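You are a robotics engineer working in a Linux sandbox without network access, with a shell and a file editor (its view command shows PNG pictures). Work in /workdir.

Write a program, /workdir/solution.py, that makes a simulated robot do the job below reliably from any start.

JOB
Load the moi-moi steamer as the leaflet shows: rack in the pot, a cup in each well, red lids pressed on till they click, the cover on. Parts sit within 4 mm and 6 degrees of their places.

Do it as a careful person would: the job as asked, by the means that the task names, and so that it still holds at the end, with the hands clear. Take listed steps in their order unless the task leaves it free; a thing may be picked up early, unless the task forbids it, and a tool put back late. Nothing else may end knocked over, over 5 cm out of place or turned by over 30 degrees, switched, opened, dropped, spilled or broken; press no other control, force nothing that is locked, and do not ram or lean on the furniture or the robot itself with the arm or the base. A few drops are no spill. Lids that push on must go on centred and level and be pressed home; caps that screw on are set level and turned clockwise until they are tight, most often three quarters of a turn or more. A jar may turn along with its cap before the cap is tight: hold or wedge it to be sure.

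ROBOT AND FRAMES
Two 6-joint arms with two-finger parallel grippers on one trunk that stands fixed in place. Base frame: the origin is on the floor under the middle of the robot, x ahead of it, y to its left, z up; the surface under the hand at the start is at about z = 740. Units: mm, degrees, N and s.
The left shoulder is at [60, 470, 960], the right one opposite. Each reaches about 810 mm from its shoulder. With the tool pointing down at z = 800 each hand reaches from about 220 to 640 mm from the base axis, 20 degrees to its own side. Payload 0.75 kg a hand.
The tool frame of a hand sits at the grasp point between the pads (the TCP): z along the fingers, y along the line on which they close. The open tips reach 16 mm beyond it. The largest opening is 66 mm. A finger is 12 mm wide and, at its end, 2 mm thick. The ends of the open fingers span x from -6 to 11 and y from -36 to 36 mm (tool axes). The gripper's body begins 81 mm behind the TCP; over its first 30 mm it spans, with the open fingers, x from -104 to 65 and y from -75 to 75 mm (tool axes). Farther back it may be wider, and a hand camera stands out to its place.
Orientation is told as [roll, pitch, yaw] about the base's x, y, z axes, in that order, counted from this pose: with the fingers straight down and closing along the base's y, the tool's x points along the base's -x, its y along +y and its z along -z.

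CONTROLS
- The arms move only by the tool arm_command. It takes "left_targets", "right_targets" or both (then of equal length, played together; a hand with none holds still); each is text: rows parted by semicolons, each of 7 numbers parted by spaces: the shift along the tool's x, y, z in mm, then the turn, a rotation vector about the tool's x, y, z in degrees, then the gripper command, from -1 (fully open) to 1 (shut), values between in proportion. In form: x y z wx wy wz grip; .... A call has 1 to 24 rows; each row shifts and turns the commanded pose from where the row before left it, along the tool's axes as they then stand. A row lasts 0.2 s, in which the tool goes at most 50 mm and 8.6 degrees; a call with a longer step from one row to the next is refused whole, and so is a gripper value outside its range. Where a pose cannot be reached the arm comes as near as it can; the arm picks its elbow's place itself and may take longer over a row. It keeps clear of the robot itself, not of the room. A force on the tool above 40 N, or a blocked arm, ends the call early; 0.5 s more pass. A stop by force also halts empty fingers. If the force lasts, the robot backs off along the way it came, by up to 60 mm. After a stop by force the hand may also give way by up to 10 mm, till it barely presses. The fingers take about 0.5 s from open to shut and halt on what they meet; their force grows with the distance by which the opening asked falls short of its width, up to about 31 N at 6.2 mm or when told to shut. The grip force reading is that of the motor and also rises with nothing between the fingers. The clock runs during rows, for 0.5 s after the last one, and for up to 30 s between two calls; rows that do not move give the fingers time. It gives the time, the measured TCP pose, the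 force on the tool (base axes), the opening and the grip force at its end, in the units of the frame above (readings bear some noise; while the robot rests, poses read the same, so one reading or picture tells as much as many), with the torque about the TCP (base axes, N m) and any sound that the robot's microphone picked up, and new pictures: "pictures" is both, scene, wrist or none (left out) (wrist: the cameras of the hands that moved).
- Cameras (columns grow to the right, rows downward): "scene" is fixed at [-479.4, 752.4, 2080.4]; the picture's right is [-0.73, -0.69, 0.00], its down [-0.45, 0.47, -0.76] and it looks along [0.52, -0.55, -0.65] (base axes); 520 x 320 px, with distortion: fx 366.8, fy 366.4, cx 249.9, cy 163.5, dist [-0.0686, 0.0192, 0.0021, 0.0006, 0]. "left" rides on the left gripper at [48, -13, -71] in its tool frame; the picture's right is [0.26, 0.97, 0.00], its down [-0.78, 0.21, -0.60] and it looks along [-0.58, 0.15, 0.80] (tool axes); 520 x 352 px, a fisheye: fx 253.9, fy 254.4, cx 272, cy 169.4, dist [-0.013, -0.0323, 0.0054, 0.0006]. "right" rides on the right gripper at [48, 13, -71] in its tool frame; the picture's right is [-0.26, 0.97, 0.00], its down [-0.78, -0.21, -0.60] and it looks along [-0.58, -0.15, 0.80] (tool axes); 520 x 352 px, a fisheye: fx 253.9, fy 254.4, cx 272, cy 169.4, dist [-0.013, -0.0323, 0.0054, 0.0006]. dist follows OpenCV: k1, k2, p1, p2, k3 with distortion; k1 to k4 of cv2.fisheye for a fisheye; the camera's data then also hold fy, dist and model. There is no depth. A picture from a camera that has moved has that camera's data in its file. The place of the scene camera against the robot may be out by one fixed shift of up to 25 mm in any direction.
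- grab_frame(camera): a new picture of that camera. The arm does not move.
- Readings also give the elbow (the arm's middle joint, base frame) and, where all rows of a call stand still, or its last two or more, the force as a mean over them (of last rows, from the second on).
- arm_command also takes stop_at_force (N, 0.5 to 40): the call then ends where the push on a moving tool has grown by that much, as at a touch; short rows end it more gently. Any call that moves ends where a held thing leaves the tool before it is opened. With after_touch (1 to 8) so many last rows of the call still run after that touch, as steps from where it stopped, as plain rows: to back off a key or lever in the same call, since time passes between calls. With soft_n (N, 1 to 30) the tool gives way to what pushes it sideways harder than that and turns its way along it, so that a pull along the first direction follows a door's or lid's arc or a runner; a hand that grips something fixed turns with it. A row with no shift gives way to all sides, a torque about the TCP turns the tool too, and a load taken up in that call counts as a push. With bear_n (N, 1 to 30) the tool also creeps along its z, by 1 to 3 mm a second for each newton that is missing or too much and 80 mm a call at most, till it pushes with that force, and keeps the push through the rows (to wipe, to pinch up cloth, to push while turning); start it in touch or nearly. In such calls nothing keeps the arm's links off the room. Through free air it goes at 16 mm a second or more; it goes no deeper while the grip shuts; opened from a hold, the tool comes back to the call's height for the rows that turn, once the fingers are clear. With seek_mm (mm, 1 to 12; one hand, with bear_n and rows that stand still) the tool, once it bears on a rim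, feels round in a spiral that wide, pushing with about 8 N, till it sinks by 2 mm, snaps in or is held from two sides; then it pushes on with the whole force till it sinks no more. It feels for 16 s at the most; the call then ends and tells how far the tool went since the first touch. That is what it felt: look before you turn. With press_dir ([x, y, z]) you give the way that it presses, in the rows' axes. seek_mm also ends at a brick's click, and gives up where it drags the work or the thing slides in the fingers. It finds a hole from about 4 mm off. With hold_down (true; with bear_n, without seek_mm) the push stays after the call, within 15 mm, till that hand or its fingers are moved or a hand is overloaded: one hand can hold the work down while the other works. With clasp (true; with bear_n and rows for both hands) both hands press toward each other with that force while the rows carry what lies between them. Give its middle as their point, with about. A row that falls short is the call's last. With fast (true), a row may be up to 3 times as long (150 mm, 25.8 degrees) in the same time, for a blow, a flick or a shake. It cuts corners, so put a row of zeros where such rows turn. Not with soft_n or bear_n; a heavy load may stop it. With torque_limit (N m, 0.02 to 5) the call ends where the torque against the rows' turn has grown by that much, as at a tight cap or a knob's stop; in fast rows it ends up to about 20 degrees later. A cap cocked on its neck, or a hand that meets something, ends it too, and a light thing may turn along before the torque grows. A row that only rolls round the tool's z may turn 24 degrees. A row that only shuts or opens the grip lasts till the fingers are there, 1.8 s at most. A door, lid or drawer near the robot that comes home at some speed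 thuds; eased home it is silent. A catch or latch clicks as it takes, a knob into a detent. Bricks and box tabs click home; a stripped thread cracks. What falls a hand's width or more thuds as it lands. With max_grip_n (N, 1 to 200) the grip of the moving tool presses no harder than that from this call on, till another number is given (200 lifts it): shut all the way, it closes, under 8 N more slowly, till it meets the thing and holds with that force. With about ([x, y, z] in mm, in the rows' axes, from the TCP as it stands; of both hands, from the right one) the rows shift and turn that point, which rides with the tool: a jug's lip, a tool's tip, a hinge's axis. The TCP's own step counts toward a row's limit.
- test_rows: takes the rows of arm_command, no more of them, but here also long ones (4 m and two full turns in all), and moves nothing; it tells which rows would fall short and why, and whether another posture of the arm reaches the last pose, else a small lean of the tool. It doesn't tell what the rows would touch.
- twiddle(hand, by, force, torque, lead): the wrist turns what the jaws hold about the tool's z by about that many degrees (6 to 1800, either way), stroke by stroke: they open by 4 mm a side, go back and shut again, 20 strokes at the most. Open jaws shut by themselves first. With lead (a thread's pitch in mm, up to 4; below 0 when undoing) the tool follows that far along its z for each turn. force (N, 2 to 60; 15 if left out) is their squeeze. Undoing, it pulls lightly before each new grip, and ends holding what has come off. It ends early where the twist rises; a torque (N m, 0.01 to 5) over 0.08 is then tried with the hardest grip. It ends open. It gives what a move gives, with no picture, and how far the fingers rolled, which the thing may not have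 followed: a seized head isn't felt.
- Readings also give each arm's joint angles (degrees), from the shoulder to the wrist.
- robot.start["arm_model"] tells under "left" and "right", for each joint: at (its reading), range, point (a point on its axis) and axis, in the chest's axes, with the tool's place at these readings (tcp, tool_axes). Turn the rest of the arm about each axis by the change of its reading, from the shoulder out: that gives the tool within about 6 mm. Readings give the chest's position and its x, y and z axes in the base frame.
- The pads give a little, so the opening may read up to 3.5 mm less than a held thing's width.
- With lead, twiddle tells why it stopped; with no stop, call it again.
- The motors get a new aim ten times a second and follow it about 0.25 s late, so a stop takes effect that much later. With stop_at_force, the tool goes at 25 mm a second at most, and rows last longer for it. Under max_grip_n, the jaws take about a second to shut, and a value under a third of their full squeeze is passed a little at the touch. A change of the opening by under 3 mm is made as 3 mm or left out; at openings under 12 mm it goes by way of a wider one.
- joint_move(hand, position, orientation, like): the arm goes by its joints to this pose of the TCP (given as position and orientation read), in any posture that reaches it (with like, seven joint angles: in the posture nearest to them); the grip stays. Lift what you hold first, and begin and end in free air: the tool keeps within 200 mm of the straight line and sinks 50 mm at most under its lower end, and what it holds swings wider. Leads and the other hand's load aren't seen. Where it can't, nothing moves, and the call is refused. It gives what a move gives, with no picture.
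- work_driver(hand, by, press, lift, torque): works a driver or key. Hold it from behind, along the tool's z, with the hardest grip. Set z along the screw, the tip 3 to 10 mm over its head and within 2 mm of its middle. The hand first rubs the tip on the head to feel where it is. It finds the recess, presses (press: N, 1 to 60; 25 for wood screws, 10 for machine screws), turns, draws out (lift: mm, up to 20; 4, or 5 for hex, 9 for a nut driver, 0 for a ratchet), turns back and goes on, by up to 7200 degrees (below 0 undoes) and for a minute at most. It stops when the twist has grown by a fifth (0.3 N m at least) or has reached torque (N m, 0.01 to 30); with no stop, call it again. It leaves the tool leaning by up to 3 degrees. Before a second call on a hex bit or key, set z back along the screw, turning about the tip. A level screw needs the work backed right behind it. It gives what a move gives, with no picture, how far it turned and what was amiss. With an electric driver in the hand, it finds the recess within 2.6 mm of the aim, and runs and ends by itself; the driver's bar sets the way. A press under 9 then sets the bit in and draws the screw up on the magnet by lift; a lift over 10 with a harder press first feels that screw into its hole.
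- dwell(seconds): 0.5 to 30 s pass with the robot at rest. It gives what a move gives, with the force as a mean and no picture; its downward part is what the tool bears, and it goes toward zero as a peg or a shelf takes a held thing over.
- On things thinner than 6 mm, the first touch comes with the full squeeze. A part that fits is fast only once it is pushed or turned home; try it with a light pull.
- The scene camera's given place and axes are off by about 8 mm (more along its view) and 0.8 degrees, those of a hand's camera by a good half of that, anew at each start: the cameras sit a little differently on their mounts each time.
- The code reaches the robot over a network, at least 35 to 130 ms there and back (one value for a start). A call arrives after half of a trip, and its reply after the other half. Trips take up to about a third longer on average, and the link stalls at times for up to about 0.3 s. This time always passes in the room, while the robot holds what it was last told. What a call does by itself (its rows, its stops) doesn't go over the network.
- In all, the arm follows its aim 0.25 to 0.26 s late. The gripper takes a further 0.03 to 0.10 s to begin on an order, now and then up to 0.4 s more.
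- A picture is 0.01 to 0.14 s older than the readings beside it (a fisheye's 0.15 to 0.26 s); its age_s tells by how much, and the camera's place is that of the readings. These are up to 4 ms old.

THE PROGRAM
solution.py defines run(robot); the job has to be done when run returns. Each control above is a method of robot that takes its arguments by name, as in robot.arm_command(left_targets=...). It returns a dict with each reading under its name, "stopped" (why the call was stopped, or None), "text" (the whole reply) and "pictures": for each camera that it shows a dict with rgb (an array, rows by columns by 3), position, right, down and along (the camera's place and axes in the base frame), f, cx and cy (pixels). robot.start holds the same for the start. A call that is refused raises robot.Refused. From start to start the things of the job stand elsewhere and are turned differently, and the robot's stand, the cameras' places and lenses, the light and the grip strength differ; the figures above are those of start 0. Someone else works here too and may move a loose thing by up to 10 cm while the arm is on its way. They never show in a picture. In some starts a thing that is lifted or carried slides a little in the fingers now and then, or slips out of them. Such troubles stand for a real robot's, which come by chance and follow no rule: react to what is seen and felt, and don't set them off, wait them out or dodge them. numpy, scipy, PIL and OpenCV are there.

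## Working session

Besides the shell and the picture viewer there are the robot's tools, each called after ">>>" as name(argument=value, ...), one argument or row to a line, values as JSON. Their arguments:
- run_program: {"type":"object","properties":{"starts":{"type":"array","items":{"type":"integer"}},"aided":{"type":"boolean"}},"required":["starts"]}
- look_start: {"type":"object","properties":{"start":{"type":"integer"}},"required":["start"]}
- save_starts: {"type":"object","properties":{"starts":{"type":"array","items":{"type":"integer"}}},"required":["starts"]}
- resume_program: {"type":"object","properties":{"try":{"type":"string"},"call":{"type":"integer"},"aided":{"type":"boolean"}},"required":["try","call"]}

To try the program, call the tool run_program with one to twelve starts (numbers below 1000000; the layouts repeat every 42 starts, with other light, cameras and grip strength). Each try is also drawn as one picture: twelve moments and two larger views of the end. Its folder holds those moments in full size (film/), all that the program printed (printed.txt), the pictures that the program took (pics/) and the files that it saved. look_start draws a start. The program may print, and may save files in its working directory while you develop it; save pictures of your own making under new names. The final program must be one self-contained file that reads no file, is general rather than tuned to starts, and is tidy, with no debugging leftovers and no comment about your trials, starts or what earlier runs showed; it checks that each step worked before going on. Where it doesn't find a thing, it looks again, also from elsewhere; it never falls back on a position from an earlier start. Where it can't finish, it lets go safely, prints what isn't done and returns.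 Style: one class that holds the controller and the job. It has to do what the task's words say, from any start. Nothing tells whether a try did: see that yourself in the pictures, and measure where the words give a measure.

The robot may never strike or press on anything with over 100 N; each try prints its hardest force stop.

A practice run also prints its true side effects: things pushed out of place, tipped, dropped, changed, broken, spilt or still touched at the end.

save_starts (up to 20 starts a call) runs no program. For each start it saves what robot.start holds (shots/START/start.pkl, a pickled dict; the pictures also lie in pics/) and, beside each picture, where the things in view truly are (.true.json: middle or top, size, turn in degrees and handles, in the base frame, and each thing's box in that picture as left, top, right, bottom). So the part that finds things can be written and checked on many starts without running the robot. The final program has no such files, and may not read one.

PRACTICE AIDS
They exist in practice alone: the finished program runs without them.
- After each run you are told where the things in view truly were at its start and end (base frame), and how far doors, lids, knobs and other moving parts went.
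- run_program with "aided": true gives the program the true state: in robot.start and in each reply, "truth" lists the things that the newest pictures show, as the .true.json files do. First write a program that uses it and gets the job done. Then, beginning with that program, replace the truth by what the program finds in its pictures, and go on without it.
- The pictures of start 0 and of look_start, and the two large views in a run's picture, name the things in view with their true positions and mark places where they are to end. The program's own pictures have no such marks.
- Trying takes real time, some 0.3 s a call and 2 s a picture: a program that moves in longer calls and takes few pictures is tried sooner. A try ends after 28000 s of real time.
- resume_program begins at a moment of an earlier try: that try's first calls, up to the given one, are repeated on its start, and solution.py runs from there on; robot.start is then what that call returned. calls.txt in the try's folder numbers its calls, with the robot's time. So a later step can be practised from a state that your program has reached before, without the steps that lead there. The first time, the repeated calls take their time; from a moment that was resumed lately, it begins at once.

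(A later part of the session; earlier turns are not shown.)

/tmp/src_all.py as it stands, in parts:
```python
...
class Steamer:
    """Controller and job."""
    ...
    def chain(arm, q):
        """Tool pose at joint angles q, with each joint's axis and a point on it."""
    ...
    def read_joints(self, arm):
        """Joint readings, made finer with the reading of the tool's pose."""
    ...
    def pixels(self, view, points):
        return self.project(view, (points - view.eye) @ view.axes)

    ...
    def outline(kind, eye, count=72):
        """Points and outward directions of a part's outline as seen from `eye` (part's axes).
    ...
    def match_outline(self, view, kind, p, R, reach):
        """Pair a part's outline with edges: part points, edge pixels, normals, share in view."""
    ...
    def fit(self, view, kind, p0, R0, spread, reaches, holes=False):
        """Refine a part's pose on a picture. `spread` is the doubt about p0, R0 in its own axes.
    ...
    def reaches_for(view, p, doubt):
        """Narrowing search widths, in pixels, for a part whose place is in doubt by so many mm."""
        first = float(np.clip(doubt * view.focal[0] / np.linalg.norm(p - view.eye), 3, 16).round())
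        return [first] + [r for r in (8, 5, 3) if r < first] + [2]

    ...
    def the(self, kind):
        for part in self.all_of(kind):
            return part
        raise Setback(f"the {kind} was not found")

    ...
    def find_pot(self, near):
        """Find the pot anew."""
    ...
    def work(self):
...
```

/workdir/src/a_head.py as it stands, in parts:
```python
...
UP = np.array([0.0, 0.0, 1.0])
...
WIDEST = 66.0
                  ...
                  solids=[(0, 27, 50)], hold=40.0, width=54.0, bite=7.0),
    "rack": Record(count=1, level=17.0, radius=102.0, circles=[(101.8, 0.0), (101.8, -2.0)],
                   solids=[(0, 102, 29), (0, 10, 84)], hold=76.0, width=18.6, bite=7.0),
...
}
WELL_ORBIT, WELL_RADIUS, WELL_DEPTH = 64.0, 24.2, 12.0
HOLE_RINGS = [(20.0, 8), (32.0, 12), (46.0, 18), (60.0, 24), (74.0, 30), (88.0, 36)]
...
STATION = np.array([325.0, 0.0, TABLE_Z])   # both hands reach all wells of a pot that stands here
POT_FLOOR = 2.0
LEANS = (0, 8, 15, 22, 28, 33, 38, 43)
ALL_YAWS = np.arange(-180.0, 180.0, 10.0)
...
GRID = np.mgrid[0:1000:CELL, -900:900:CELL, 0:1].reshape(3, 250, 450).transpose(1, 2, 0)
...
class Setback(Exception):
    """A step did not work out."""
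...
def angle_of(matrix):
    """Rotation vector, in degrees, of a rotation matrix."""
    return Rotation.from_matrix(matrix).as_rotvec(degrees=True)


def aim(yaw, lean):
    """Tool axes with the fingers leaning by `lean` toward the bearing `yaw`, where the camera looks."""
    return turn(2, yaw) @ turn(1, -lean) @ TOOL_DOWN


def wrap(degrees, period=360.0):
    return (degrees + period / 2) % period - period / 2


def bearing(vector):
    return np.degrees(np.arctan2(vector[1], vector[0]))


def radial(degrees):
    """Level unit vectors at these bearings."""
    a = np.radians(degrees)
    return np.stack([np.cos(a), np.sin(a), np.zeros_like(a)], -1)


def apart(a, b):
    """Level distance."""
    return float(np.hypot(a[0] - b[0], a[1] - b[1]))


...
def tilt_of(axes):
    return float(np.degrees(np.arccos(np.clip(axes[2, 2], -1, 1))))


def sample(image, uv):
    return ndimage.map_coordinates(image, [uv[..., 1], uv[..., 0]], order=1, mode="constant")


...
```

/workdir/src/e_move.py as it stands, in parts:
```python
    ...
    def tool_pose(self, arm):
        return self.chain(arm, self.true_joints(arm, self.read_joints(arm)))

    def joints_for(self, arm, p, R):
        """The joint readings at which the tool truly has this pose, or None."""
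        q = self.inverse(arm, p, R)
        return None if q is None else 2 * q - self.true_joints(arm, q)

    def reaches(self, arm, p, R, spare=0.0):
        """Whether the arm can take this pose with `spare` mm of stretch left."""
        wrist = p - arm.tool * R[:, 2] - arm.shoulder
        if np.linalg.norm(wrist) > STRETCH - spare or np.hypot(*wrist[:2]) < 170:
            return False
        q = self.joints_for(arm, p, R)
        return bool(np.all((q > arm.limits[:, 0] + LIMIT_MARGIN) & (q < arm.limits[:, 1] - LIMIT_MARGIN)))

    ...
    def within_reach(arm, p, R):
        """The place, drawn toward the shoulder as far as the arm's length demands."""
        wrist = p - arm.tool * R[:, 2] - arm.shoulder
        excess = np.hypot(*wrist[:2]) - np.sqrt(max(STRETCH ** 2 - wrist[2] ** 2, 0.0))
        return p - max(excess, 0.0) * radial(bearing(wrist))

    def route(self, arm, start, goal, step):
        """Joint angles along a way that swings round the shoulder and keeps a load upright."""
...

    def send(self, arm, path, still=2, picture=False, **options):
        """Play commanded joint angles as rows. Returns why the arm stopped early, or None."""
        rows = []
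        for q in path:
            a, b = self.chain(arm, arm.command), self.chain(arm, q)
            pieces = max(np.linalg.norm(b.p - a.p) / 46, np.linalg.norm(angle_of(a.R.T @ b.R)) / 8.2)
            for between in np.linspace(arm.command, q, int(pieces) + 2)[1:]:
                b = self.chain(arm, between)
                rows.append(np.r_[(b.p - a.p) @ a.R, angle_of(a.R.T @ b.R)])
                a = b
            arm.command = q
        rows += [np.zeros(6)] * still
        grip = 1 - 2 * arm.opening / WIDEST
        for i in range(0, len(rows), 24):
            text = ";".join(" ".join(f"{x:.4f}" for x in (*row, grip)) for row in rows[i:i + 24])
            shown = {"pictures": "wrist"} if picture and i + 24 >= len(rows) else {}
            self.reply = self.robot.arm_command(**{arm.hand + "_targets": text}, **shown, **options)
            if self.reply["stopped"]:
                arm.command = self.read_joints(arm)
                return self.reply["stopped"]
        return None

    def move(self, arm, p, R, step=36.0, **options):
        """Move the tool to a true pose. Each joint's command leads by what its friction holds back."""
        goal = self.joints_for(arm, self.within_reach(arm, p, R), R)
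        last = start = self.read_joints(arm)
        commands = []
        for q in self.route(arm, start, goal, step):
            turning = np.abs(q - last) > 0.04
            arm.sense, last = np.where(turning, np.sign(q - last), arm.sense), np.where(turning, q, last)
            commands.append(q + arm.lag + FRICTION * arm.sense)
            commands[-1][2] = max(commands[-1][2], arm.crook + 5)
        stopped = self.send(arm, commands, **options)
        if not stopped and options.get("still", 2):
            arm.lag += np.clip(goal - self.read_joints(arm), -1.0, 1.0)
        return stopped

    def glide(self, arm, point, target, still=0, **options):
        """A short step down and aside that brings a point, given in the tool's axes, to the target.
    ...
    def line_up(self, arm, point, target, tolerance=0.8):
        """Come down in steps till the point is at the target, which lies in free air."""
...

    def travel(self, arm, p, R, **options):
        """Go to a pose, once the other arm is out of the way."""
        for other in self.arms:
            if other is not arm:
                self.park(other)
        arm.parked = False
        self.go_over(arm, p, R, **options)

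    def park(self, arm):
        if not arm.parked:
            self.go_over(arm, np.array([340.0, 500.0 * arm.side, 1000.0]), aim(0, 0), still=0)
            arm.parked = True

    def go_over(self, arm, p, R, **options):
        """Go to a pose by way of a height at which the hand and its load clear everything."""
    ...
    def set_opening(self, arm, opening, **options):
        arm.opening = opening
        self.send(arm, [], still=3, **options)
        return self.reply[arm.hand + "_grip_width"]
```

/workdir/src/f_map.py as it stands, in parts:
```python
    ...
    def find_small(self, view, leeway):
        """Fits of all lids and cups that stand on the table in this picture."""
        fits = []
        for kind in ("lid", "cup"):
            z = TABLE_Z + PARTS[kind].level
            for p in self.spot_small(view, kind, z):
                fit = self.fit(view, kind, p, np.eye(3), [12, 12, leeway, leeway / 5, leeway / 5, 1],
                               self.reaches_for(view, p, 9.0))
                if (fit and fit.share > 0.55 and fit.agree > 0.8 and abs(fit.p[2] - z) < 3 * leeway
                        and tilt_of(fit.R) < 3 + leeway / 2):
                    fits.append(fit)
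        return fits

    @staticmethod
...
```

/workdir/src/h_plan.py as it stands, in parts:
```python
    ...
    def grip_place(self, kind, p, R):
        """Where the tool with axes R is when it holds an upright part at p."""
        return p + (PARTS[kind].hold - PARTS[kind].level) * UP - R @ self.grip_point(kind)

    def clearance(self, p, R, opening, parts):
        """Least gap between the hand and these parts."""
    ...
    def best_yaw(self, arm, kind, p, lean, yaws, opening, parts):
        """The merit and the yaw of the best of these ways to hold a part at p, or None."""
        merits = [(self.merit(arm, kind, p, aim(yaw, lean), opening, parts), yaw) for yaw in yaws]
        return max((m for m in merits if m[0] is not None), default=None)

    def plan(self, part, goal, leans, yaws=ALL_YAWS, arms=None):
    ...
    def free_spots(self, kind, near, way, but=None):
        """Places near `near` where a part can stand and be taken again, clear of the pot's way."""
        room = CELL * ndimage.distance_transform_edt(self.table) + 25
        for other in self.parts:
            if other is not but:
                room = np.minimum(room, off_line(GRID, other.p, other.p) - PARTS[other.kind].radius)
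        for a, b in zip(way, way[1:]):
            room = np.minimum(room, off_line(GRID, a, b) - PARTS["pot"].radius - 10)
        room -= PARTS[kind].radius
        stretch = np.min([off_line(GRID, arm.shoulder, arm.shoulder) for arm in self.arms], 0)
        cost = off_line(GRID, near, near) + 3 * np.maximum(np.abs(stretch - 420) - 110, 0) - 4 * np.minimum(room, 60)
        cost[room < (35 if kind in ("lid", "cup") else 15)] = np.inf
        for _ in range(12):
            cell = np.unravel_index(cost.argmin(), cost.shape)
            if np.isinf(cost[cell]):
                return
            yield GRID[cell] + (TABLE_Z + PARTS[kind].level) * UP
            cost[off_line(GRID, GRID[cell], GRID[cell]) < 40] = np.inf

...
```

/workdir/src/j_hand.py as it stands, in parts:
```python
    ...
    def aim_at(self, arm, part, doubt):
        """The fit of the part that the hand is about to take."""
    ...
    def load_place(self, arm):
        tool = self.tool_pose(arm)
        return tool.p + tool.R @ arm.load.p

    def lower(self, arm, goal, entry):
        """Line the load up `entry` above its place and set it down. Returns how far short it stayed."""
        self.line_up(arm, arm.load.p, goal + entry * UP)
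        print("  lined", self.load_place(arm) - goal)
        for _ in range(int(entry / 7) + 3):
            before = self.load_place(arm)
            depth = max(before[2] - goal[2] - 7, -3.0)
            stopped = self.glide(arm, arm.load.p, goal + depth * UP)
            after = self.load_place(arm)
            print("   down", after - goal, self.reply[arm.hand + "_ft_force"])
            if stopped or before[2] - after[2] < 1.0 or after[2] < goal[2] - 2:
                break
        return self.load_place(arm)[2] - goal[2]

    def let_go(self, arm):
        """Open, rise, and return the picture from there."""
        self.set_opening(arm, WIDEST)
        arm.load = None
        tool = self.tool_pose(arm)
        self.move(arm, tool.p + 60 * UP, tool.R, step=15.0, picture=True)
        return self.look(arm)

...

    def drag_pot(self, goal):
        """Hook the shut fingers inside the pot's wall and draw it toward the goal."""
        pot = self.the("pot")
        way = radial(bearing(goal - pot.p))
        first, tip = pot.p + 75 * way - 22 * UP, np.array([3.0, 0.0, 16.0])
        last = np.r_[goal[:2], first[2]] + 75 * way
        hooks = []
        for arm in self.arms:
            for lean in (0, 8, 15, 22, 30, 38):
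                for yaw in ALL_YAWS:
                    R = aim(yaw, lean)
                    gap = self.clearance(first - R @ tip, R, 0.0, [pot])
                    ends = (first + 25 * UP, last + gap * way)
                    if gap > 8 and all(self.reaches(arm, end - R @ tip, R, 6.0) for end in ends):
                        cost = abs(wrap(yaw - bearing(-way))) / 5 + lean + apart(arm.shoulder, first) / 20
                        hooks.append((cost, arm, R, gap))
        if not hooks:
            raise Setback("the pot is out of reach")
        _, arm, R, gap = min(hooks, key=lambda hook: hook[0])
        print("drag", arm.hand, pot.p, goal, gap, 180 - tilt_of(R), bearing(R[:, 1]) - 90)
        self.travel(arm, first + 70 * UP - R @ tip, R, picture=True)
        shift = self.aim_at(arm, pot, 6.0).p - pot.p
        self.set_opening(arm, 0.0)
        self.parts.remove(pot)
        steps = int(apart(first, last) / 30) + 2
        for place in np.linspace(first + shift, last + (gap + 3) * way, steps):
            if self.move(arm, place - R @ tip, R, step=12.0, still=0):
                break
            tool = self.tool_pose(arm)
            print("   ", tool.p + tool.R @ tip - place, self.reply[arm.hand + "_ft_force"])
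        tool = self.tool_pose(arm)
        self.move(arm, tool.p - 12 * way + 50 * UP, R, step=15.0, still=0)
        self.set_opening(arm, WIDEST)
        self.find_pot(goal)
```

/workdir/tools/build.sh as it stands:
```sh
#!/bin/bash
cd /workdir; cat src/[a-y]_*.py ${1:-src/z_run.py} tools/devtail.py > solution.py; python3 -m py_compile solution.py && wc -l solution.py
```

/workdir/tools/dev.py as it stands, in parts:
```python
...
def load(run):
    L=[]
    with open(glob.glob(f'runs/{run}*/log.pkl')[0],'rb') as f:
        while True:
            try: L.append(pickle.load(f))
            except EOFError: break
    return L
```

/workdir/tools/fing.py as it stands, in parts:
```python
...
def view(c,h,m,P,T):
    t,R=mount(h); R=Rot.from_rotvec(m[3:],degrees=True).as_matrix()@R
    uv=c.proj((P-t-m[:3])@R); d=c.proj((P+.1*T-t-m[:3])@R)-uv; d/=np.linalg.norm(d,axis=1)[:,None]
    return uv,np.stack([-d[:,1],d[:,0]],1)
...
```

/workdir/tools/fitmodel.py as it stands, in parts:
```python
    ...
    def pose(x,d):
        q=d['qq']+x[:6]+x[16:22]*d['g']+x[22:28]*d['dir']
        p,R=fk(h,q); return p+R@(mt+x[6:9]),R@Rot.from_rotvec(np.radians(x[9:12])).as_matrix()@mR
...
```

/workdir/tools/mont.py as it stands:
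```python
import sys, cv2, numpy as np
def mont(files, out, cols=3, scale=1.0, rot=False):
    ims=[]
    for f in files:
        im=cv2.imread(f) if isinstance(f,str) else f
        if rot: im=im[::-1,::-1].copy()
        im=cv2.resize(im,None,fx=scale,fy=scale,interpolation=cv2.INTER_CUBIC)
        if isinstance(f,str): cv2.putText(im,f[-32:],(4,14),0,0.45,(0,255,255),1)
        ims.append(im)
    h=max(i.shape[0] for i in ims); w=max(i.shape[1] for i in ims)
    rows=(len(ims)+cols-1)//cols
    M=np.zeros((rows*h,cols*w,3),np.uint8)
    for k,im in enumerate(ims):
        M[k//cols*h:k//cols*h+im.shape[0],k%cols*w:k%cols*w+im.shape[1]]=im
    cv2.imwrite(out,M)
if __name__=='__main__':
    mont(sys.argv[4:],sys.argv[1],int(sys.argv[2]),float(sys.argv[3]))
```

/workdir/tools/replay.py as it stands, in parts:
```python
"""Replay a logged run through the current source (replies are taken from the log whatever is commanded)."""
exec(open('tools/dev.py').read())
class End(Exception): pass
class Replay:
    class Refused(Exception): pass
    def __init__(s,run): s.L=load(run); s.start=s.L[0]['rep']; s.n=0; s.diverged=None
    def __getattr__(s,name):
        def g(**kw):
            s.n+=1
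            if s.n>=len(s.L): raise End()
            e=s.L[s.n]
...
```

```bash
cd /workdir && python3 - <<'EOF'
s=open('src/a_head.py').read()
s=s.replace('''level=17.0, radius=102.0, circles=[(101.8, 0.0), (101.8, -2.0)]''','''level=16.0, radius=102.0, circles=[(101.8, 1.0), (101.8, -1.0)]''')
s=s.replace("POT_FLOOR = 2.0","POT_FLOOR = 4.3")
s=s.replace("WELL_ORBIT, WELL_RADIUS, WELL_DEPTH = 64.0, 24.2, 12.0","WELL_ORBIT, WELL_RADIUS, WELL_DEPTH = 64.0, 24.2, 13.0")
open('src/a_head.py','w').write(s)

s=open('src/e_move.py').read()
old=s[s.index("    def send(self"):s.index("    def move(self")]
new='''    def rows_for(self, arm, path):
        """Rows, as text, that take the command through these joint angles."""
        poses = [self.chain(arm, q) for q in [arm.command] + path]
        grip = 1 - 2 * arm.opening / WIDEST
        return ";".join(" ".join(f"{x:.4f}" for x in (*(b.p - a.p) @ a.R, *angle_of(a.R.T @ b.R), grip))
                        for a, b in zip(poses, poses[1:]))

    def send(self, arm, path, still=2, picture=False, **options):
        """Play commanded joint angles as rows. Returns why the arm stopped early, or None."""
        steps = [arm.command]
        for q in path:
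            a, b = self.chain(arm, steps[-1]), self.chain(arm, q)
            pieces = max(np.linalg.norm(b.p - a.p) / 46, np.linalg.norm(angle_of(a.R.T @ b.R)) / 8.2)
            steps += list(np.linspace(steps[-1], q, int(pieces) + 2)[1:])
        steps = steps[1:] + steps[-1:] * still
        while steps:
            rows, steps = steps[:24], steps[24:]
            shown = {"pictures": "wrist"} if picture and not steps else {}
            self.reply = self.robot.arm_command(**{arm.hand + "_targets": self.rows_for(arm, rows)},
                                                **shown, **options)
            arm.command = rows[-1]
            stopped = self.reply["stopped"] or ("out of reach" if "out of reach" in self.reply["text"] else None)
            if stopped:
                print("STOPPED", stopped, [l for l in self.reply["text"].split("\\n") if "reach" in l])
                arm.command = self.read_joints(arm)
                return stopped
        return None

    def spares_body(self, arm, p, R):
        """Whether the hand stays clear of the robot's own body on its way down to this pose."""
        if p[0] > 300:
            return True
        self.make_way(arm)
        low, high = (self.joints_for(arm, self.within_reach(arm, p + [-5, 0, z], R), R) for z in (-6, 100))
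        path = self.route(arm, arm.command, high, 100.0)[::-3][::-1] + [low]
        return "body" not in self.robot.test_rows(**{arm.hand + "_targets": self.rows_for(arm, path)})["text"]

'''
s=s.replace(old,new)
old=s[s.index("    def travel(self"):s.index("    def park(self")]
new='''    def sink(self, arm, depth, **options):
        """Lower the command by the shoulder alone: the other joints stay put, also at a touch."""
        command = arm.command.copy()
        command[1] += np.degrees(depth / apart(self.chain(arm, command).p, arm.shoulder))
        return self.send(arm, [command], still=0, **options)

    def make_way(self, arm):
        for other in self.arms:
            if other is not arm:
                self.park(other)

    def travel(self, arm, p, R, **options):
        """Go to a pose, once the other arm is out of the way."""
        self.make_way(arm)
        arm.parked = False
        self.go_over(arm, p, R, **options)

'''
s=s.replace(old,new)
open('src/e_move.py','w').write(s)

s=open('src/h_plan.py').read()
s=s.replace('''        return max((m for m in merits if m[0] is not None), default=None)
''','''        for merit, yaw in sorted((m for m in merits if m[0] is not None), reverse=True):
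            if self.spares_body(arm, self.grip_place(kind, p, aim(yaw, lean)), aim(yaw, lean)):
                return merit, yaw
        return None
''')
s=s.replace('''        cost[room < (35''','''        cost[(GRID[..., 0] < 280) | (room < (35''').replace('''else 15)] = np.inf''','''else 15))] = np.inf''')
open('src/h_plan.py','w').write(s)

s=open('src/f_map.py').read()
s=s.replace('''                        and tilt_of(fit.R) < 3 + leeway / 2):
                    fits.append(fit)
        return fits
''','''                        and tilt_of(fit.R) < 3 + leeway / 2 and self.on_table(view, fit.p)):
                    fits.append(fit)
        return fits

    def on_table(self, view, p):
        """Whether the table shows round a small part, as it does not round one drawn on the leaflet."""
        uv = self.pixels(view, p + 42 * radial(ALL_YAWS))
        shown = sample(view.clear, uv) > 0
        return (sample(view.colour["table"].view(np.uint8), uv) * shown).sum() > 0.4 * shown.sum()
''')
open('src/f_map.py','w').write(s)

s=open('src/j_hand.py').read()
old=s[s.index("    def lower(self"):s.index("    def let_go(self")]
new='''    def lower(self, arm, goal, entry):
        """Line the load up `entry` above its place and set it down. Returns how far off it stands."""
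        back = (arm.shoulder[2] - goal[2]) / apart(goal, arm.shoulder) * radial(bearing(goal - arm.shoulder))
        self.line_up(arm, arm.load.p, goal + entry * UP)
        print("  lined", self.load_place(arm) - goal)
        stalls = 0
        while stalls < 3:
            drop = self.load_place(arm)[2] - goal[2]
            if drop < 0.7:
                break
            if drop > 8:
                stopped = self.glide(arm, arm.load.p, goal + max(drop - 12, 4) * UP + (drop < 16) * 4 * back)
            else:
                stopped = self.sink(arm, min(drop + 0.5, 3.0))
            stalls = stalls + 1 if drop - self.load_place(arm)[2] + goal[2] < 0.7 else 0
            print("   down", self.load_place(arm) - goal, self.reply[arm.hand + "_ft_force"])
            if stopped:
                break
        return self.load_place(arm) - goal

'''
s=s.replace(old,new)
old=s[s.index("    def drag_pot(self"):]
new='''    def drag_pot(self, goal):
        """Hook the shut fingers inside the pot's wall and draw it toward the goal."""
        pot = self.the("pot")
        way = radial(bearing(goal - pot.p))
        first, tip = pot.p + 68 * way - 35 * UP, np.array([3.0, 0.0, 16.0])
        last = np.r_[goal[:2], first[2]] + 68 * way
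        hooks = []
        for arm in self.arms:
            for lean in LEANS:
                for yaw in ALL_YAWS:
                    R = aim(yaw, lean)
                    gap = self.clearance(first - R @ tip, R, 0.0, [pot])
                    ends = (first + 40 * UP, last + (gap + 25) * way)
                    if gap > 8 and all(self.reaches(arm, end - R @ tip, R, 6.0) for end in ends):
                        cost = abs(wrap(yaw - bearing(-way))) / 5 + lean + apart(arm.shoulder, first) / 20
                        hooks.append(Record(cost=cost, arm=arm, R=R, end=last + gap * way))
        hook = next((hook for hook in sorted(hooks, key=lambda hook: hook.cost)
                     if self.spares_body(hook.arm, hook.end + 20 * way - hook.R @ tip, hook.R)), None)
        if not hook:
            raise Setback("the pot is out of reach")
        arm, R = hook.arm, hook.R
        print("drag", arm.hand, pot.p, goal, hook.end - last, 180 - tilt_of(R), bearing(R[:, 1]) - 90)
        self.travel(arm, first + 85 * UP - R @ tip, R, picture=True)
        place = first + self.aim_at(arm, pot, 6.0).p - pot.p
        self.set_opening(arm, 0.0)
        self.parts.remove(pot)
        lead = np.zeros(3)
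        while not self.move(arm, place + lead - R @ tip, R, step=12.0, still=0):
            tool = self.tool_pose(arm)
            behind = place - tool.p - tool.R @ tip
            lead += 0.5 * behind
            left = (hook.end - place + behind) @ way
            print("   ", behind, lead, self.reply[arm.hand + "_ft_force"])
            if left < 4 or np.linalg.norm(lead) > 60:
                break
            place += (hook.end - place) * min(25 / (apart(place, hook.end) + 1e-9), 1)
        tool = self.tool_pose(arm)
        self.move(arm, tool.p - 10 * way, R, step=15.0, still=0)
        self.move(arm, tool.p - 10 * way + 60 * UP, R, step=15.0, still=0)
        self.set_opening(arm, WIDEST)
        self.find_pot(goal)
'''
s=s.replace(old,new)
open('src/j_hand.py','w').write(s)
EOF
tools/build.sh
```

```text
1319 solution.py
```

>>> run_program(
  starts=[14,0,26],
  aided=true,
)

```text
start 14: the program ran to its end; ended at 173 s after 126 calls; force stops 0; side effects: none; picture: runs/018_start14/film.png
truly, at the start (base frame, mm): steamer pot middle [554.0, 51.0, 790.0], turned 1.0 degrees; steamer rack middle [581.0, 303.0, 782.0], turned -98.0 degrees; moi-moi cup middle [413.0, 240.0, 765.0], turned -156.0 degrees; moi-moi cup middle [227.0, 217.0, 765.0], turned 93.0 degrees; moi-moi cup middle [296.0, 311.0, 765.0], turned -40.0 degrees; moi-moi cup middle [425.0, 476.0, 765.0], turned 10.0 degrees; moi-moi cup middle [649.0, 497.0, 765.0], turned -165.0 degrees; steamer cover middle [588.0, -227.0, 760.0], turned -92.0 degrees; red cup lid middle [309.0, 192.0, 746.0], turned 15.0 degrees; red cup lid middle [536.0, -400.0, 746.0], turned 177.0 degrees; red cup lid middle [383.0, -398.0, 746.0], turned -150.0 degrees; red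 cup lid middle [370.0, -198.0, 746.0], turned -81.0 degrees; red cup lid middle [329.0, -305.0, 746.0], turned 140.0 degrees
truly, at the end (base frame, mm): steamer pot middle [326.0, -6.0, 790.0], turned 6.0 degrees; steamer rack middle [327.0, -8.0, 787.0], turned -138.0 degrees; moi-moi cup middle [368.0, -56.0, 785.0], turned -173.0 degrees; moi-moi cup middle [227.0, 217.0, 765.0], turned 93.0 degrees; moi-moi cup middle [296.0, 311.0, 765.0], turned -40.0 degrees; moi-moi cup middle [425.0, 476.0, 765.0], turned 10.0 degrees; moi-moi cup middle [649.0, 497.0, 765.0], turned -165.0 degrees; steamer cover middle [588.0, -227.0, 760.0], turned -92.0 degrees; red cup lid middle [309.0, 192.0, 746.0], turned 15.0 degrees; red cup lid middle [536.0, -400.0, 746.0], turned 177.0 degrees; red cup lid middle [383.0, -398.0, 746.0], turned -150.0 degrees; red cup lid middle [370.0, -198.0, 746.0], turned -81.0 degrees; red cup lid middle [329.0, -305.0, 746.0], turned 140.0 degrees
1  -3.03] [13.5, -10.5, 0.0]
    [-8.98 -2.86 -5.91] [-15.94  -8.04  -5.99] [9.3, -5.3, 2.0]
    [-6.8   1.15 -7.12] [-19.34  -7.46  -9.55] [8.3, -3.7, 2.5]
    [-5.77  1.73 -7.74] [-22.23  -6.6  -13.41] [9.2, -4.1, 4.9]
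    [-4.91 -0.11 -0.23] [-24.68  -6.65 -13.53] [6.2, 1.0, 10.1]
    [-0.37 -0.95  4.26] [-24.87  -7.13 -11.4 ] [8.7, -2.3, 8.6]
    [-2.11 -0.71  6.04] [-25.92  -7.48  -8.38] [9.1, -2.3, 6.2]
    [3.03 0.45 7.54] [-24.41  -7.26  -4.61] [7.7, -6.3, 5.5]
    [ 8.04  2.87 -0.05] [-20.39  -5.82  -4.64] [3.8, -1.6, -3.7]
pot [321.19  -6.45 840.06] 5.5
fetch rack [575.52 303.17 755.79] [321.19  -6.45 760.36] left 15 -20.0 -60.0
  aim [ 0.76  0.04 -0.35] 0.49 0.1 2
  aim [ 0.65 -0.24 -0.37] 0.48 0.2 2
  grip [-0.16  0.59 -0.18] 19.4 28.7
  load [-0.64 -0.01 -0.7 ] [-0.02 -0.41 -0.17] 0.41 0.96 [0.09 0.07 0.14 0.15 0.21] 19.4
  load [-0.01 -0.02 -0.01] [ 0.04  0.02 -0.01] 0.42 0.97 [0.09 0.07 0.14 0.14 0.21] 19.4
  pot seen [-0.15 -0.03 -0.07] ['lid', 'cover']
  lined [  0.82  -0.85 108.98]
   down [ 0.68 -0.25 97.54] [0.4, -1.5, 0.8]
   down [ 0.64  0.48 85.48] [0.9, -1.7, 0.8]
   down [-0.05 -1.04 71.87] [1.5, -2.3, 0.5]
   down [-0.99 -0.67 62.19] [0.1, -0.9, 0.9]
   down [-0.28  0.43 48.9 ] [0.3, -0.7, 0.4]
   down [ 1.29 -0.   37.66] [0.5, -1.6, 1.2]
   down [ 0.27  0.72 25.22] [0.2, -0.8, -0.3]
   down [ 0.44  0.07 14.03] [1.6, -1.3, 0.7]
   down [ 0.54 -0.13  4.31] [1.2, -1.0, 0.6]
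   down [ 0.91 -0.71  2.53] [1.0, 1.0, 2.4]
   down [0.16 0.84 0.35] [-1.5, 6.6, 3.4]
  noted [-1.44  0.72  0.11] 0.5 0.1
fetch cup [407.74 239.39 790.13] [362.84 -54.13 810.39] left 15 -30.0 311.5
  aim [-0.21  0.11  0.42] 0.95 0.1 2
  aim [-0.98 -0.21  0.78] 0.95 0.1 1
  grip [-0.17  0.39 -0.06] 52.8 29.3
  load [-0.23 -0.05  0.14] [ 0.17 -0.52  0.  ] 0.88 0.98 [0.38 0.19 0.41 0.22 0.29] 52.8
  load [ 0.1   0.1  -0.22] [0.13 0.32 0.01] 0.83 1.0 [0.45 0.21 0.48 0.23 0.35] 52.8
  load [ 0.12 -0.04 -0.13] [ 0.15 -0.03  0.  ] 0.81 1.0 [0.48 0.2  0.52 0.23 0.37] 52.8
  well seen [-0.11 -0.13 -0.07] ['lid', 'cover', 'rack']
  lined [ 0.4  -0.92 19.53]
   down [ 1.69 -3.06 13.93] [-2.3, 4.4, 5.2]
   down [ 3.41 -4.47 12.75] [2.9, -5.8, 10.4]
   down [ 3.04 -3.27  7.39] [2.1, -3.8, 14.1]
   down [ 2.96 -3.18  7.35] [3.8, -4.8, 14.3]
   down [ 2.38 -2.71  7.44] [-3.6, 7.4, 15.5]
   down [ 2.51 -2.83  7.26] [-0.9, 3.1, 18.5]
  noted [-0.63 -0.56  0.73] 0.94 0.3
fetch cup [222.46 215.18 790.06] [379.2   18.89 810.29] left 15 -140.0 379.5
SETBACK a cup is not where it was

start 0: the program ran to its end; ended at 323 s after 250 calls; force stops 0; side effects: none; picture: runs/018_start0/film.png
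truly, at the start (base frame, mm): steamer pot middle [540.0, 114.0, 790.0], turned 4.0 degrees; steamer rack middle [590.0, 355.0, 782.0], turned -90.0 degrees; moi-moi cup middle [275.0, 116.0, 765.0], turned -120.0 degrees; moi-moi cup middle [556.0, 527.0, 765.0], turned -143.0 degrees; moi-moi cup middle [444.0, 357.0, 765.0], turned 86.0 degrees; moi-moi cup middle [747.0, 474.0, 765.0], turned 74.0 degrees; moi-moi cup middle [417.0, 475.0, 765.0], turned -103.0 degrees; steamer cover middle [595.0, -160.0, 760.0], turned -90.0 degrees; red cup lid middle [432.0, -61.0, 746.0], turned -89.0 degrees; red cup lid middle [325.0, -32.0, 746.0], turned 121.0 degrees; red cup lid middle [360.0, -243.0, 746.0], turned -108.0 degrees; red cup lid middle [644.0, -375.0, 746.0], turned 33.0 degrees; red cup lid middle [436.0, -413.0, 746.0], turned 103.0 degrees
truly, at the end (base frame, mm): steamer pot middle [323.0, 6.0, 790.0], turned 8.0 degrees; steamer rack middle [325.0, 8.0, 787.0], turned -136.0 degrees; moi-moi cup middle [368.0, -38.0, 785.0], turned -105.0 degrees; moi-moi cup middle [556.0, 527.0, 765.0], turned -143.0 degrees; moi-moi cup middle [382.0, 37.0, 785.0], turned 132.0 degrees; moi-moi cup middle [747.0, 474.0, 765.0], turned 74.0 degrees; moi-moi cup middle [315.0, 71.0, 785.0], turned -2.0 degrees; steamer cover middle [595.0, -160.0, 760.0], turned -90.0 degrees; red cup lid middle [411.0, -165.0, 746.0], turned -99.0 degrees; red cup lid middle [276.0, -189.0, 746.0], turned 111.0 degrees; red cup lid middle [360.0, -243.0, 746.0], turned -108.0 degrees; red cup lid middle [644.0, -375.0, 746.0], turned 33.0 degrees; red cup lid middle [436.0, -413.0, 746.0], turned 103.0 degrees
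 0.5 0.4
fetch cup [281.51 210.91 790.08] [372.48 -38.3  810.69] left 22 -50.0 314.0
  aim [-0.31  0.13  1.09] 1.0 0.5 4
  aim [-0.66  0.61  0.97] 1.0 0.2 3
  grip [-1.33  0.08  0.35] 52.8 30.9
  load [ 0.29 -0.41 -0.04] [0.27 0.14 0.  ] 0.93 1.0 [0.4  0.37 0.38 0.22 0.22] 52.8
  load [ 0.   -0.02 -0.01] [ 0.26  0.09 -0.  ] 0.93 1.0 [0.43 0.4  0.41 0.24 0.24] 52.8
  load [-0.01 -0.07  0.02] [ 0.03 -0.08  0.  ] 0.93 1.0 [0.42 0.4  0.4  0.23 0.23] 52.8
  well seen [-0.03 -0.16  0.16] ['lid', 'cover', 'rack']
  lined [ 0.03 -0.35 19.04]
   down [-0.13 -0.15  7.65] [1.5, -1.2, 2.8]
   down [-0.86  0.42  3.95] [2.3, -2.0, 2.0]
   down [-1.26  1.01  0.86] [-3.4, 4.7, 2.6]
   down [-1.34  1.13  0.88] [-3.0, 6.0, 2.6]
   down [-1.35  1.05  0.88] [-0.6, -0.2, 5.4]
   down [-1.37  0.85  0.87] [-1.1, 2.2, 6.1]
  noted [-0.9   1.    0.28] 1.0 0.4
fetch cup [445.73 357.71 790.11] [385.18  35.99 811.49] left 15 -20.0 386.0
  aim [-0.59  0.05  0.27] 0.97 0.3 3
  aim [-0.07 -0.06 -0.13] 1.0 0.2 3
  grip [0.78 0.44 0.42] 52.8 30.8
  load [-0.79 -0.4  -0.79] [ 0.19  0.18 -0.  ] 0.93 1.0 [0.41 0.12 0.38 0.2  0.27] 52.8
  load [-0.03 -0.02 -0.06] [ 0.3  -0.09  0.  ] 0.71 1.0 [0.7  0.27 0.7  0.33 0.38] 52.8
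  load [ 0.2   0.16 -0.2 ] [-0.09  0.03  0.  ] 0.66 1.0 [0.9  0.4  0.89 0.38 0.45] 52.8
  well seen [0.23 0.18 0.02] ['rack', 'cup']
  lined [-0.22  0.2  19.46]
   down [ 0.07 -1.1   8.69] [1.8, -0.1, 2.1]
   down [-0.03  1.13  1.57] [-3.9, 5.4, 1.3]
   down [0.33 1.35 0.57] [-1.7, 1.2, 3.2]
  noted [ 0.61  1.54 -0.87] 0.95 0.3
fetch cup [419.19 475.89 789.99] [318.82  71.5  811.45] left 15 0.0 462.0
  aim [-0.68 -0.02  0.27] 0.98 0.4 3
  aim [-0.2   0.03  0.01] 0.94 0.1 3
  grip [-0.14 -0.21 -0.01] 52.8 30.5
  load [-0.35 -0.66 -0.41] [0.51 0.57 0.  ] 0.86 1.0 [0.51 0.11 0.45 0.25 0.32] 52.8
  load [ 0.52  0.12 -0.33] [ 0.73 -0.08  0.01] 0.77 0.98 [0.46 0.11 0.43 0.21 0.33] 52.8
  load [-0.06  0.04  0.05] [0.15 0.09 0.  ] 0.85 1.0 [0.42 0.1  0.4  0.2  0.29] 52.8
  well seen [-0.   -0.01  0.22] ['rack']
  lined [-0.1   0.46 18.58]
   down [ 0.83 -1.77  8.87] [0.5, 0.9, 2.1]
   down [ 0.83 -1.68  3.63] [1.0, -2.1, 1.9]
   down [ 0.36 -1.52  1.01] [1.5, -2.5, 2.3]
   down [-0.15 -0.6   0.84] [-3.9, 7.4, 5.1]
   down [-0.24 -0.51  0.85] [-0.3, 2.2, 6.4]
   down [-0.22 -0.54  0.79] [0.2, 2.2, 6.8]
  noted [ 0.1  -0.62  0.89] 0.95 0.2
fetch cup [557.09 527.77 789.77] [264.6   19.15 811.46] left 15 10.0 538.0
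  aim [-0.1  -0.02 -0.11] 0.94 0.5 2
SETBACK a cup is not where it was

start 26: the program ran to its end; ended at 127 s after 77 calls; force stops 0; side effects: none; picture: runs/018_start26/film.png
truly, at the start (base frame, mm): steamer pot middle [609.0, 41.0, 790.0], turned 0.0 degrees; steamer rack middle [589.0, 280.0, 782.0], turned 1.0 degrees; moi-moi cup middle [369.0, 389.0, 765.0], turned -152.0 degrees; moi-moi cup middle [335.0, 193.0, 765.0], turned 76.0 degrees; moi-moi cup middle [774.0, 459.0, 765.0], turned 175.0 degrees; moi-moi cup middle [475.0, 447.0, 765.0], turned -104.0 degrees; moi-moi cup middle [457.0, 539.0, 765.0], turned -158.0 degrees; steamer cover middle [645.0, -210.0, 760.0], turned -90.0 degrees; red cup lid middle [369.0, -118.0, 746.0], turned 46.0 degrees; red cup lid middle [452.0, -210.0, 746.0], turned -98.0 degrees; red cup lid middle [369.0, 10.0, 746.0], turned -78.0 degrees; red cup lid middle [419.0, -472.0, 746.0], turned 52.0 degrees; red cup lid middle [624.0, -460.0, 746.0], turned -10.0 degrees
truly, at the end (base frame, mm): steamer pot middle [609.0, 41.0, 790.0], turned 0.0 degrees; steamer rack middle [589.0, 280.0, 782.0], turned 1.0 degrees; moi-moi cup middle [369.0, 389.0, 765.0], turned -152.0 degrees; moi-moi cup middle [335.0, 193.0, 765.0], turned 76.0 degrees; moi-moi cup middle [774.0, 459.0, 765.0], turned 175.0 degrees; moi-moi cup middle [475.0, 447.0, 765.0], turned -104.0 degrees; moi-moi cup middle [457.0, 539.0, 765.0], turned -158.0 degrees; steamer cover middle [645.0, -210.0, 760.0], turned -90.0 degrees; red cup lid middle [372.0, -296.0, 746.0], turned 25.0 degrees; red cup lid middle [452.0, -210.0, 746.0], turned -98.0 degrees; red cup lid middle [296.0, -209.0, 746.0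], turned -88.0 degrees; red cup lid middle [419.0, -472.0, 746.0], turned 52.0 degrees; red cup lid middle [624.0, -460.0, 746.0], turned -10.0 degrees
True
True
[('lid', array([365.,  12.])), ('cup', array([769., 462.])), ('cup', array([452., 542.])), ('cup', array([470., 450.])), ('cup', array([365., 391.])), ('cup', array([332., 195.])), ('lid', array([ 449., -211.])), ('lid', array([ 364., -117.])), ('lid', array([ 621., -460.])), ('lid', array([ 416., -473.])), ('rack', array([584., 284.])), ('cover', array([ 642., -210.])), ('pot', array([605.,  43.]))]
aside lid [364.87  11.8  752.02] [ 292. -208.  752.] right 15 60.0 50.0
  aim [-1.26 -0.38  1.26] 0.88 0.2 3
  aim [-0.94 -0.03  1.44] 0.94 0.3 2
  grip [-1.66 -0.58 -1.14] 54.9 32.3
  load [ 0.35  0.43 -0.69] [-0.15  0.51 -0.  ] 0.75 1.0 [0.18 0.19 0.31 0.4  0.34] 54.9
  load [ 0.04  0.03 -0.09] [-0.35  0.01 -0.  ] 0.62 1.0 [0.17 0.19 0.3  0.48 0.34] 54.9
  lined [-0.26 -1.04  7.64]
   down [-0.85 -1.18  4.8 ] [-3.9, -2.4, 2.0]
   down [-0.99 -0.68  3.21] [-2.6, -0.5, 3.3]
   down [-1.42 -2.33  0.78] [-4.1, -1.6, 6.8]
   down [-1.42 -2.27  0.71] [-4.3, -4.9, 10.1]
   down [-1.38 -2.29  0.69] [-4.8, -4.1, 10.8]
  noted [ 0.21 -0.35 -0.09] 0.93 0.2
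aside lid [ 363.29 -118.25  752.03] [ 368. -296.  752.] right 15 50.0 30.0
  aim [-0.24  0.06  0.18] 0.92 0.3 4
  aim [-0.41 -0.06  0.53] 0.97 0.5 3
  grip [-1.4  -1.2  -1.53] 54.5 33.0
  load [ 0.17  0.36 -0.84] [-0.33  0.47  0.  ] 0.78 1.0 [0.2  0.17 0.31 0.38 0.35] 54.5
  load [-0.05  0.12 -0.08] [-0.03  0.09  0.  ] 0.71 1.0 [0.19 0.17 0.31 0.4  0.36] 54.5
  lined [-0.55  0.82  9.56]
   down [-0.61 -0.61  3.05] [-0.3, -1.1, 2.9]
   down [-1.11 -1.35  1.27] [-3.6, -1.1, 5.4]
   down [-1.01 -1.25  1.12] [-2.3, -1.6, 9.4]
   down [-0.92 -1.27  1.05] [-5.2, -2.6, 15.7]
   down [-0.72 -1.33  1.1 ] [-7.4, -2.7, 18.4]
  noted [ 0.38 -0.08 -0.16] 0.93 0.4
SETBACK the pot is out of reach
```

```bash
cd /workdir && python3 tools/mont.py view/a.png 2 1.4 $(ls runs/018_start14/pics/*.png | tail -2) $(ls runs/018_start0/pics/*.png | tail -2); head -c 2500 runs/018_start0/printed.txt
```

```text
True
True
[('lid', array([435., -62.])), ('lid', array([327., -32.])), ('cup', array([749., 475.])), ('cup', array([558., 528.])), ('cup', array([446., 357.])), ('cup', array([420., 476.])), ('cup', array([278., 116.])), ('lid', array([ 363., -245.])), ('lid', array([ 649., -375.])), ('lid', array([ 440., -414.])), ('cover', array([ 598., -160.])), ('rack', array([591., 356.])), ('pot', array([543., 116.]))]
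aside lid [434.97 -61.83 751.99] [ 416. -164.  752.] right 15 50.0 40.0
  aim [-0.56 -0.19  0.14] 0.71 0.1 2
  aim [-0.07  0.11  0.08] 0.96 0.3 1
  grip [-1.08 -0.76  0.02] 54.9 31.2
  load [ 0.3  -0.15 -0.28] [-0.07  0.03  0.  ] 0.78 1.0 [0.14 0.12 0.26 0.39 0.36] 54.9
  load [ 0.03 -0.01  0.08] [0.07 0.15 0.  ] 0.78 1.0 [0.14 0.12 0.26 0.39 0.37] 54.9
  lined [ 0.28 -0.14  9.3 ]
   down [-1.   -0.95  2.09] [-2.5, -1.6, 2.3]
   down [-1.84 -1.94 -0.06] [-6.4, -4.3, 6.6]
  noted [-0.27 -0.2  -0.23] 0.74 0.2
aside lid [327.14 -32.09 752.  ] [ 280. -188.  752.] right 15 60.0 50.0
  aim [-0.19 -0.39 -0.22] 0.69 0.1 2
  aim [ 0.23 -0.02 -0.59] 0.9 0.4 1
  grip [-0.92 -0.74 -1.4 ] 54.9 31.3
  load [ 0.55 -0.25 -0.71] [-0.1   0.09 -0.  ] 0.76 1.0 [0.12 0.13 0.25 0.41 0.33] 54.9
  load [-0.02  0.05 -0.09] [-0.2   0.08 -0.  ] 0.76 1.0 [0.12 0.13 0.25 0.42 0.32] 54.9
  lined [-0.08 -0.37 10.08]
   down [-0.93 -1.67  2.38] [-1.7, -1.9, 3.4]
   down [-1.2  -2.12  0.34] [-2.5, -3.0, 3.8]
  noted [-0.53 -0.14 -0.17] 0.69 0.2
aside cup [278.18 116.14 790.04] [280. 212. 790.] left 15 -60.0 -50.0
  aim [-0.35  0.29  1.17] 0.97 0.7 6
  aim [-0.7  0.7  1.5] 1.0 0.4 5
  grip [ 0.2   0.22 -0.3 ] 52.8 31.0
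  load [ 0.45 -0.32 -0.5 ] [-0.14  0.26  0.  ] 0.9 1.0 [0.27 0.33 0.39 0.26 0.22] 52.8
  load [-0.08 -0.06  0.  ] [ 0.05 -0.17  0.  ] 0.9 1.0 [0.27 0.33 0.39 0.26 0.21] 52.8
  lined [-0.04 -0.05  9.97]
   down [-0.23 -0.07  3.48] [-0.6, 0.4, 1.4]
   down [ 0.04 -0.36  1.49] [-0.7, 0.4, 5.8]
   down [ 0.4  -0.17  1.5 ] [-2.3, 1.5, 9.8]
   down [ 0.52 -0.22  1.51] [-6.0, 4.7, 15.9]
   down [ 0.73 -0.21  1.19] [-4.6, 4.4, 18.2]
  noted [ 0.36 -0.64  1.53] 0.97 0.4
drag left [542.54 116.15 839.93] [325.   0. 740.] [-15.91  -8.49   0.  ] 0.0 30.000000000000014
  aim [ 0.84 -0.19 -0.22] 0.38 0.1 3
    [-0.15  0.47  1.54] [-0.07  0.23  0.77] [1.9, -1.7, 2.3]
    [-0.93 -1.02  2.8 ] [-0.54 -0.28  2.17] [11.7, -10.2, -1.5]
    [-14.05 -11.83  -0.78] [-7.56 -6.19  1.78] [13.8, -8.4, -2.5]
    [-7.24 -4.21 -1.99] [-11.18  -8.3    0.79] [13.0, -8.1, -0.3]
    [-4.84 -1.14 -2.73] [-1
```

View /workdir/view/a.png

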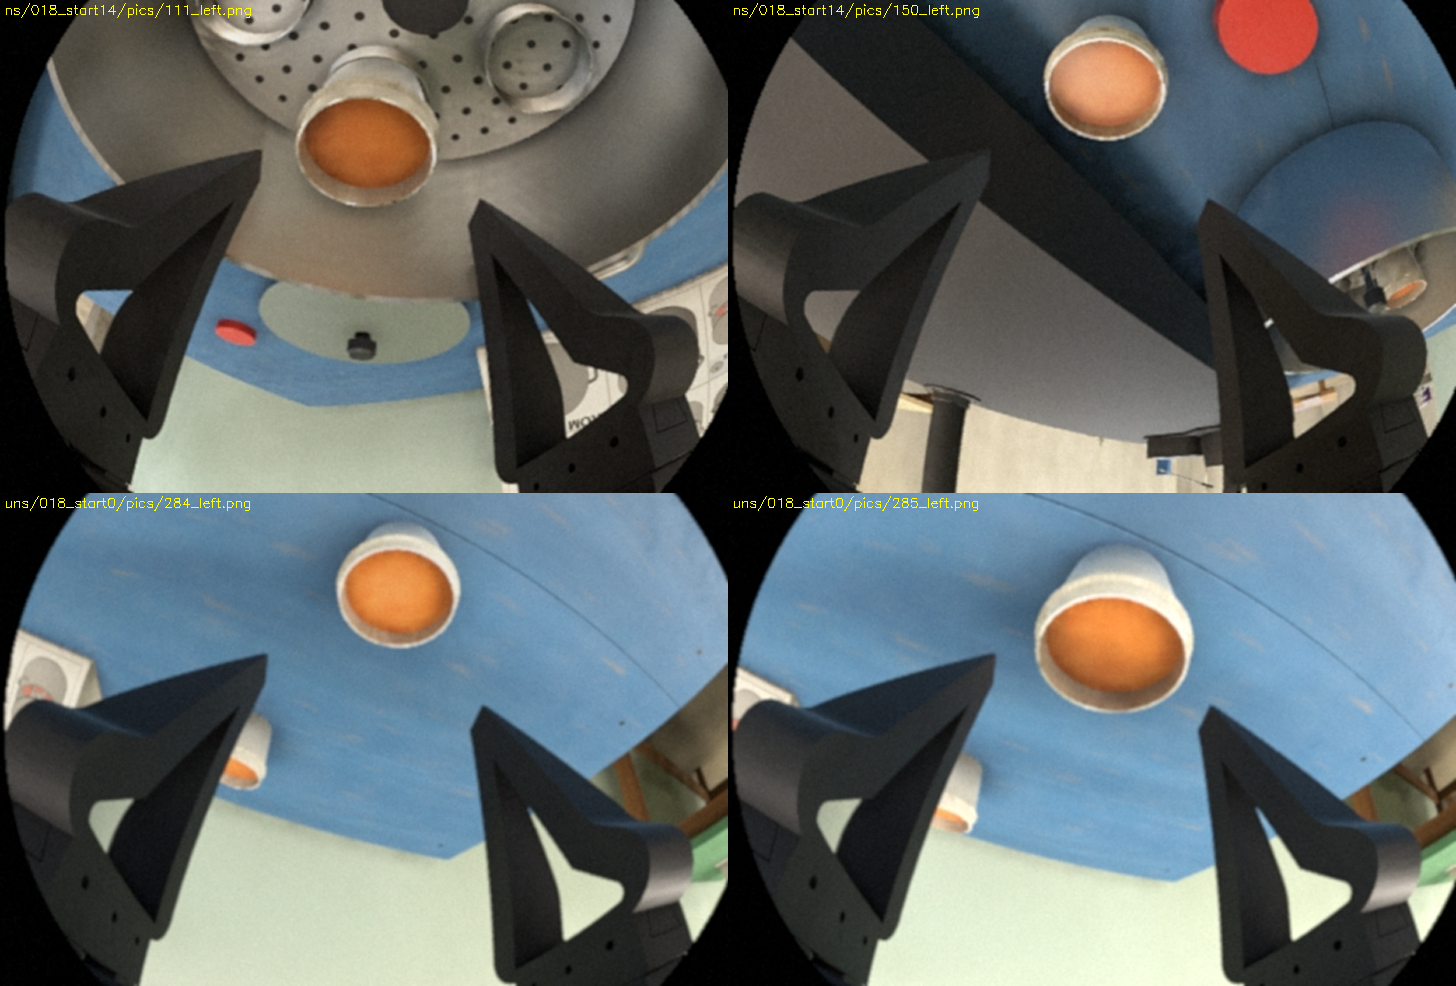

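```bash
cd /workdir && cat > tools/t16.py <<'EOF'
exec(open('tools/replay.py').read())
import io,contextlib
ims=[]
for run in sys.argv[1:]:
    r=Replay(run); s=Steamer(r); last={}
    og=Steamer.sight
    def sight(self,view,part,doubt=4.0):
        last.update(view=view,part=part,doubt=doubt); return og(self,view,part,doubt)
    Steamer.sight=sight
    with contextlib.redirect_stdout(io.StringIO()):
      try: s.work()
      except Setback as e: pass
    Steamer.sight=og
    v,p=last['view'],last['part']
    pickle.dump((v,p),open(f'/tmp/{run}.pkl','wb'))
    R=s.reaches_for(v,p.p,1.5*last['doubt']); print(run,r.n,R)
    for k in range(1,len(R)+1):
        f=s.fit(v,p.kind,p.p,np.eye(3),[4,4,1.5,.75,.75,3],R[:k])
        print(k,f and (f.p-p.p,f.share,f.agree))
    pts,edge,nrm,tot=s.match_outline(v,p.kind,p.p,np.eye(3),R[0])
    im=np.clip(np.maximum(v.warmth,0),0,255).astype(np.uint8); im=cv2.resize(cv2.cvtColor(im,cv2.COLOR_GRAY2BGR),None,fx=5,fy=5,interpolation=cv2.INTER_NEAREST)
    m=cv2.resize(v.colour['cup'].astype(np.uint8),None,fx=5,fy=5,interpolation=cv2.INTER_NEAREST); im[...,0][m>0]=120
    m=cv2.resize(v.colour['lid'].astype(np.uint8),None,fx=5,fy=5,interpolation=cv2.INTER_NEAREST); im[...,2][m>0]=255
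    for u in edge: cv2.circle(im,tuple((u*5+2).astype(int)),2,(0,255,0),-1)
    for u in s.pixels(v,p.p+s.outline(p.kind,v.eye-p.p)[0]): cv2.circle(im,tuple((u*5+2).astype(int)),1,(0,255,255),-1)
    c=(s.pixels(v,p.p)*5).astype(int); ims.append(im[max(c[1]-300,0):c[1]+300,c[0]-350:c[0]+350])
mont(ims,'view/a.png',2,1)
EOF
python3 tools/t16.py 018_start14 018_start0
```

```text
018_start14 126 [15.0, 8, 5, 3, 2]
1 (array([1.22, 1.77, 8.91]), np.float64(0.6190476190476191), np.float64(0.639344262295082))
2 (array([ 1.72,  2.36, 10.91]), np.float64(0.9032258064516129), np.float64(0.9032258064516129))
3 (array([ 1.76,  2.39, 11.11]), np.float64(0.8888888888888888), np.float64(0.8888888888888888))
4 (array([ 1.67,  2.27, 11.03]), np.float64(0.8571428571428571), np.float64(0.8571428571428571))
5 (array([0.21, 0.56, 8.59]), np.float64(0.4444444444444444), np.float64(0.4444444444444444))
018_start0 250 [13.0, 8, 5, 3, 2]
1 (array([-2.81, -1.06,  8.05]), np.float64(0.3870967741935484), np.float64(0.4067796610169492))
2 (array([-4.36, -1.58, 10.82]), np.float64(0.9047619047619048), np.float64(0.9047619047619048))
3 (array([-4.51, -1.69, 11.07]), np.float64(0.9354838709677419), np.float64(0.9354838709677419))
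4 (array([-4.63, -1.74, 11.35]), np.float64(0.8412698412698413), np.float64(0.8548387096774194))
5 (array([-4.23, -1.51, 11.31]), np.float64(0.7580645161290323), np.float64(0.7704918032786885))
```

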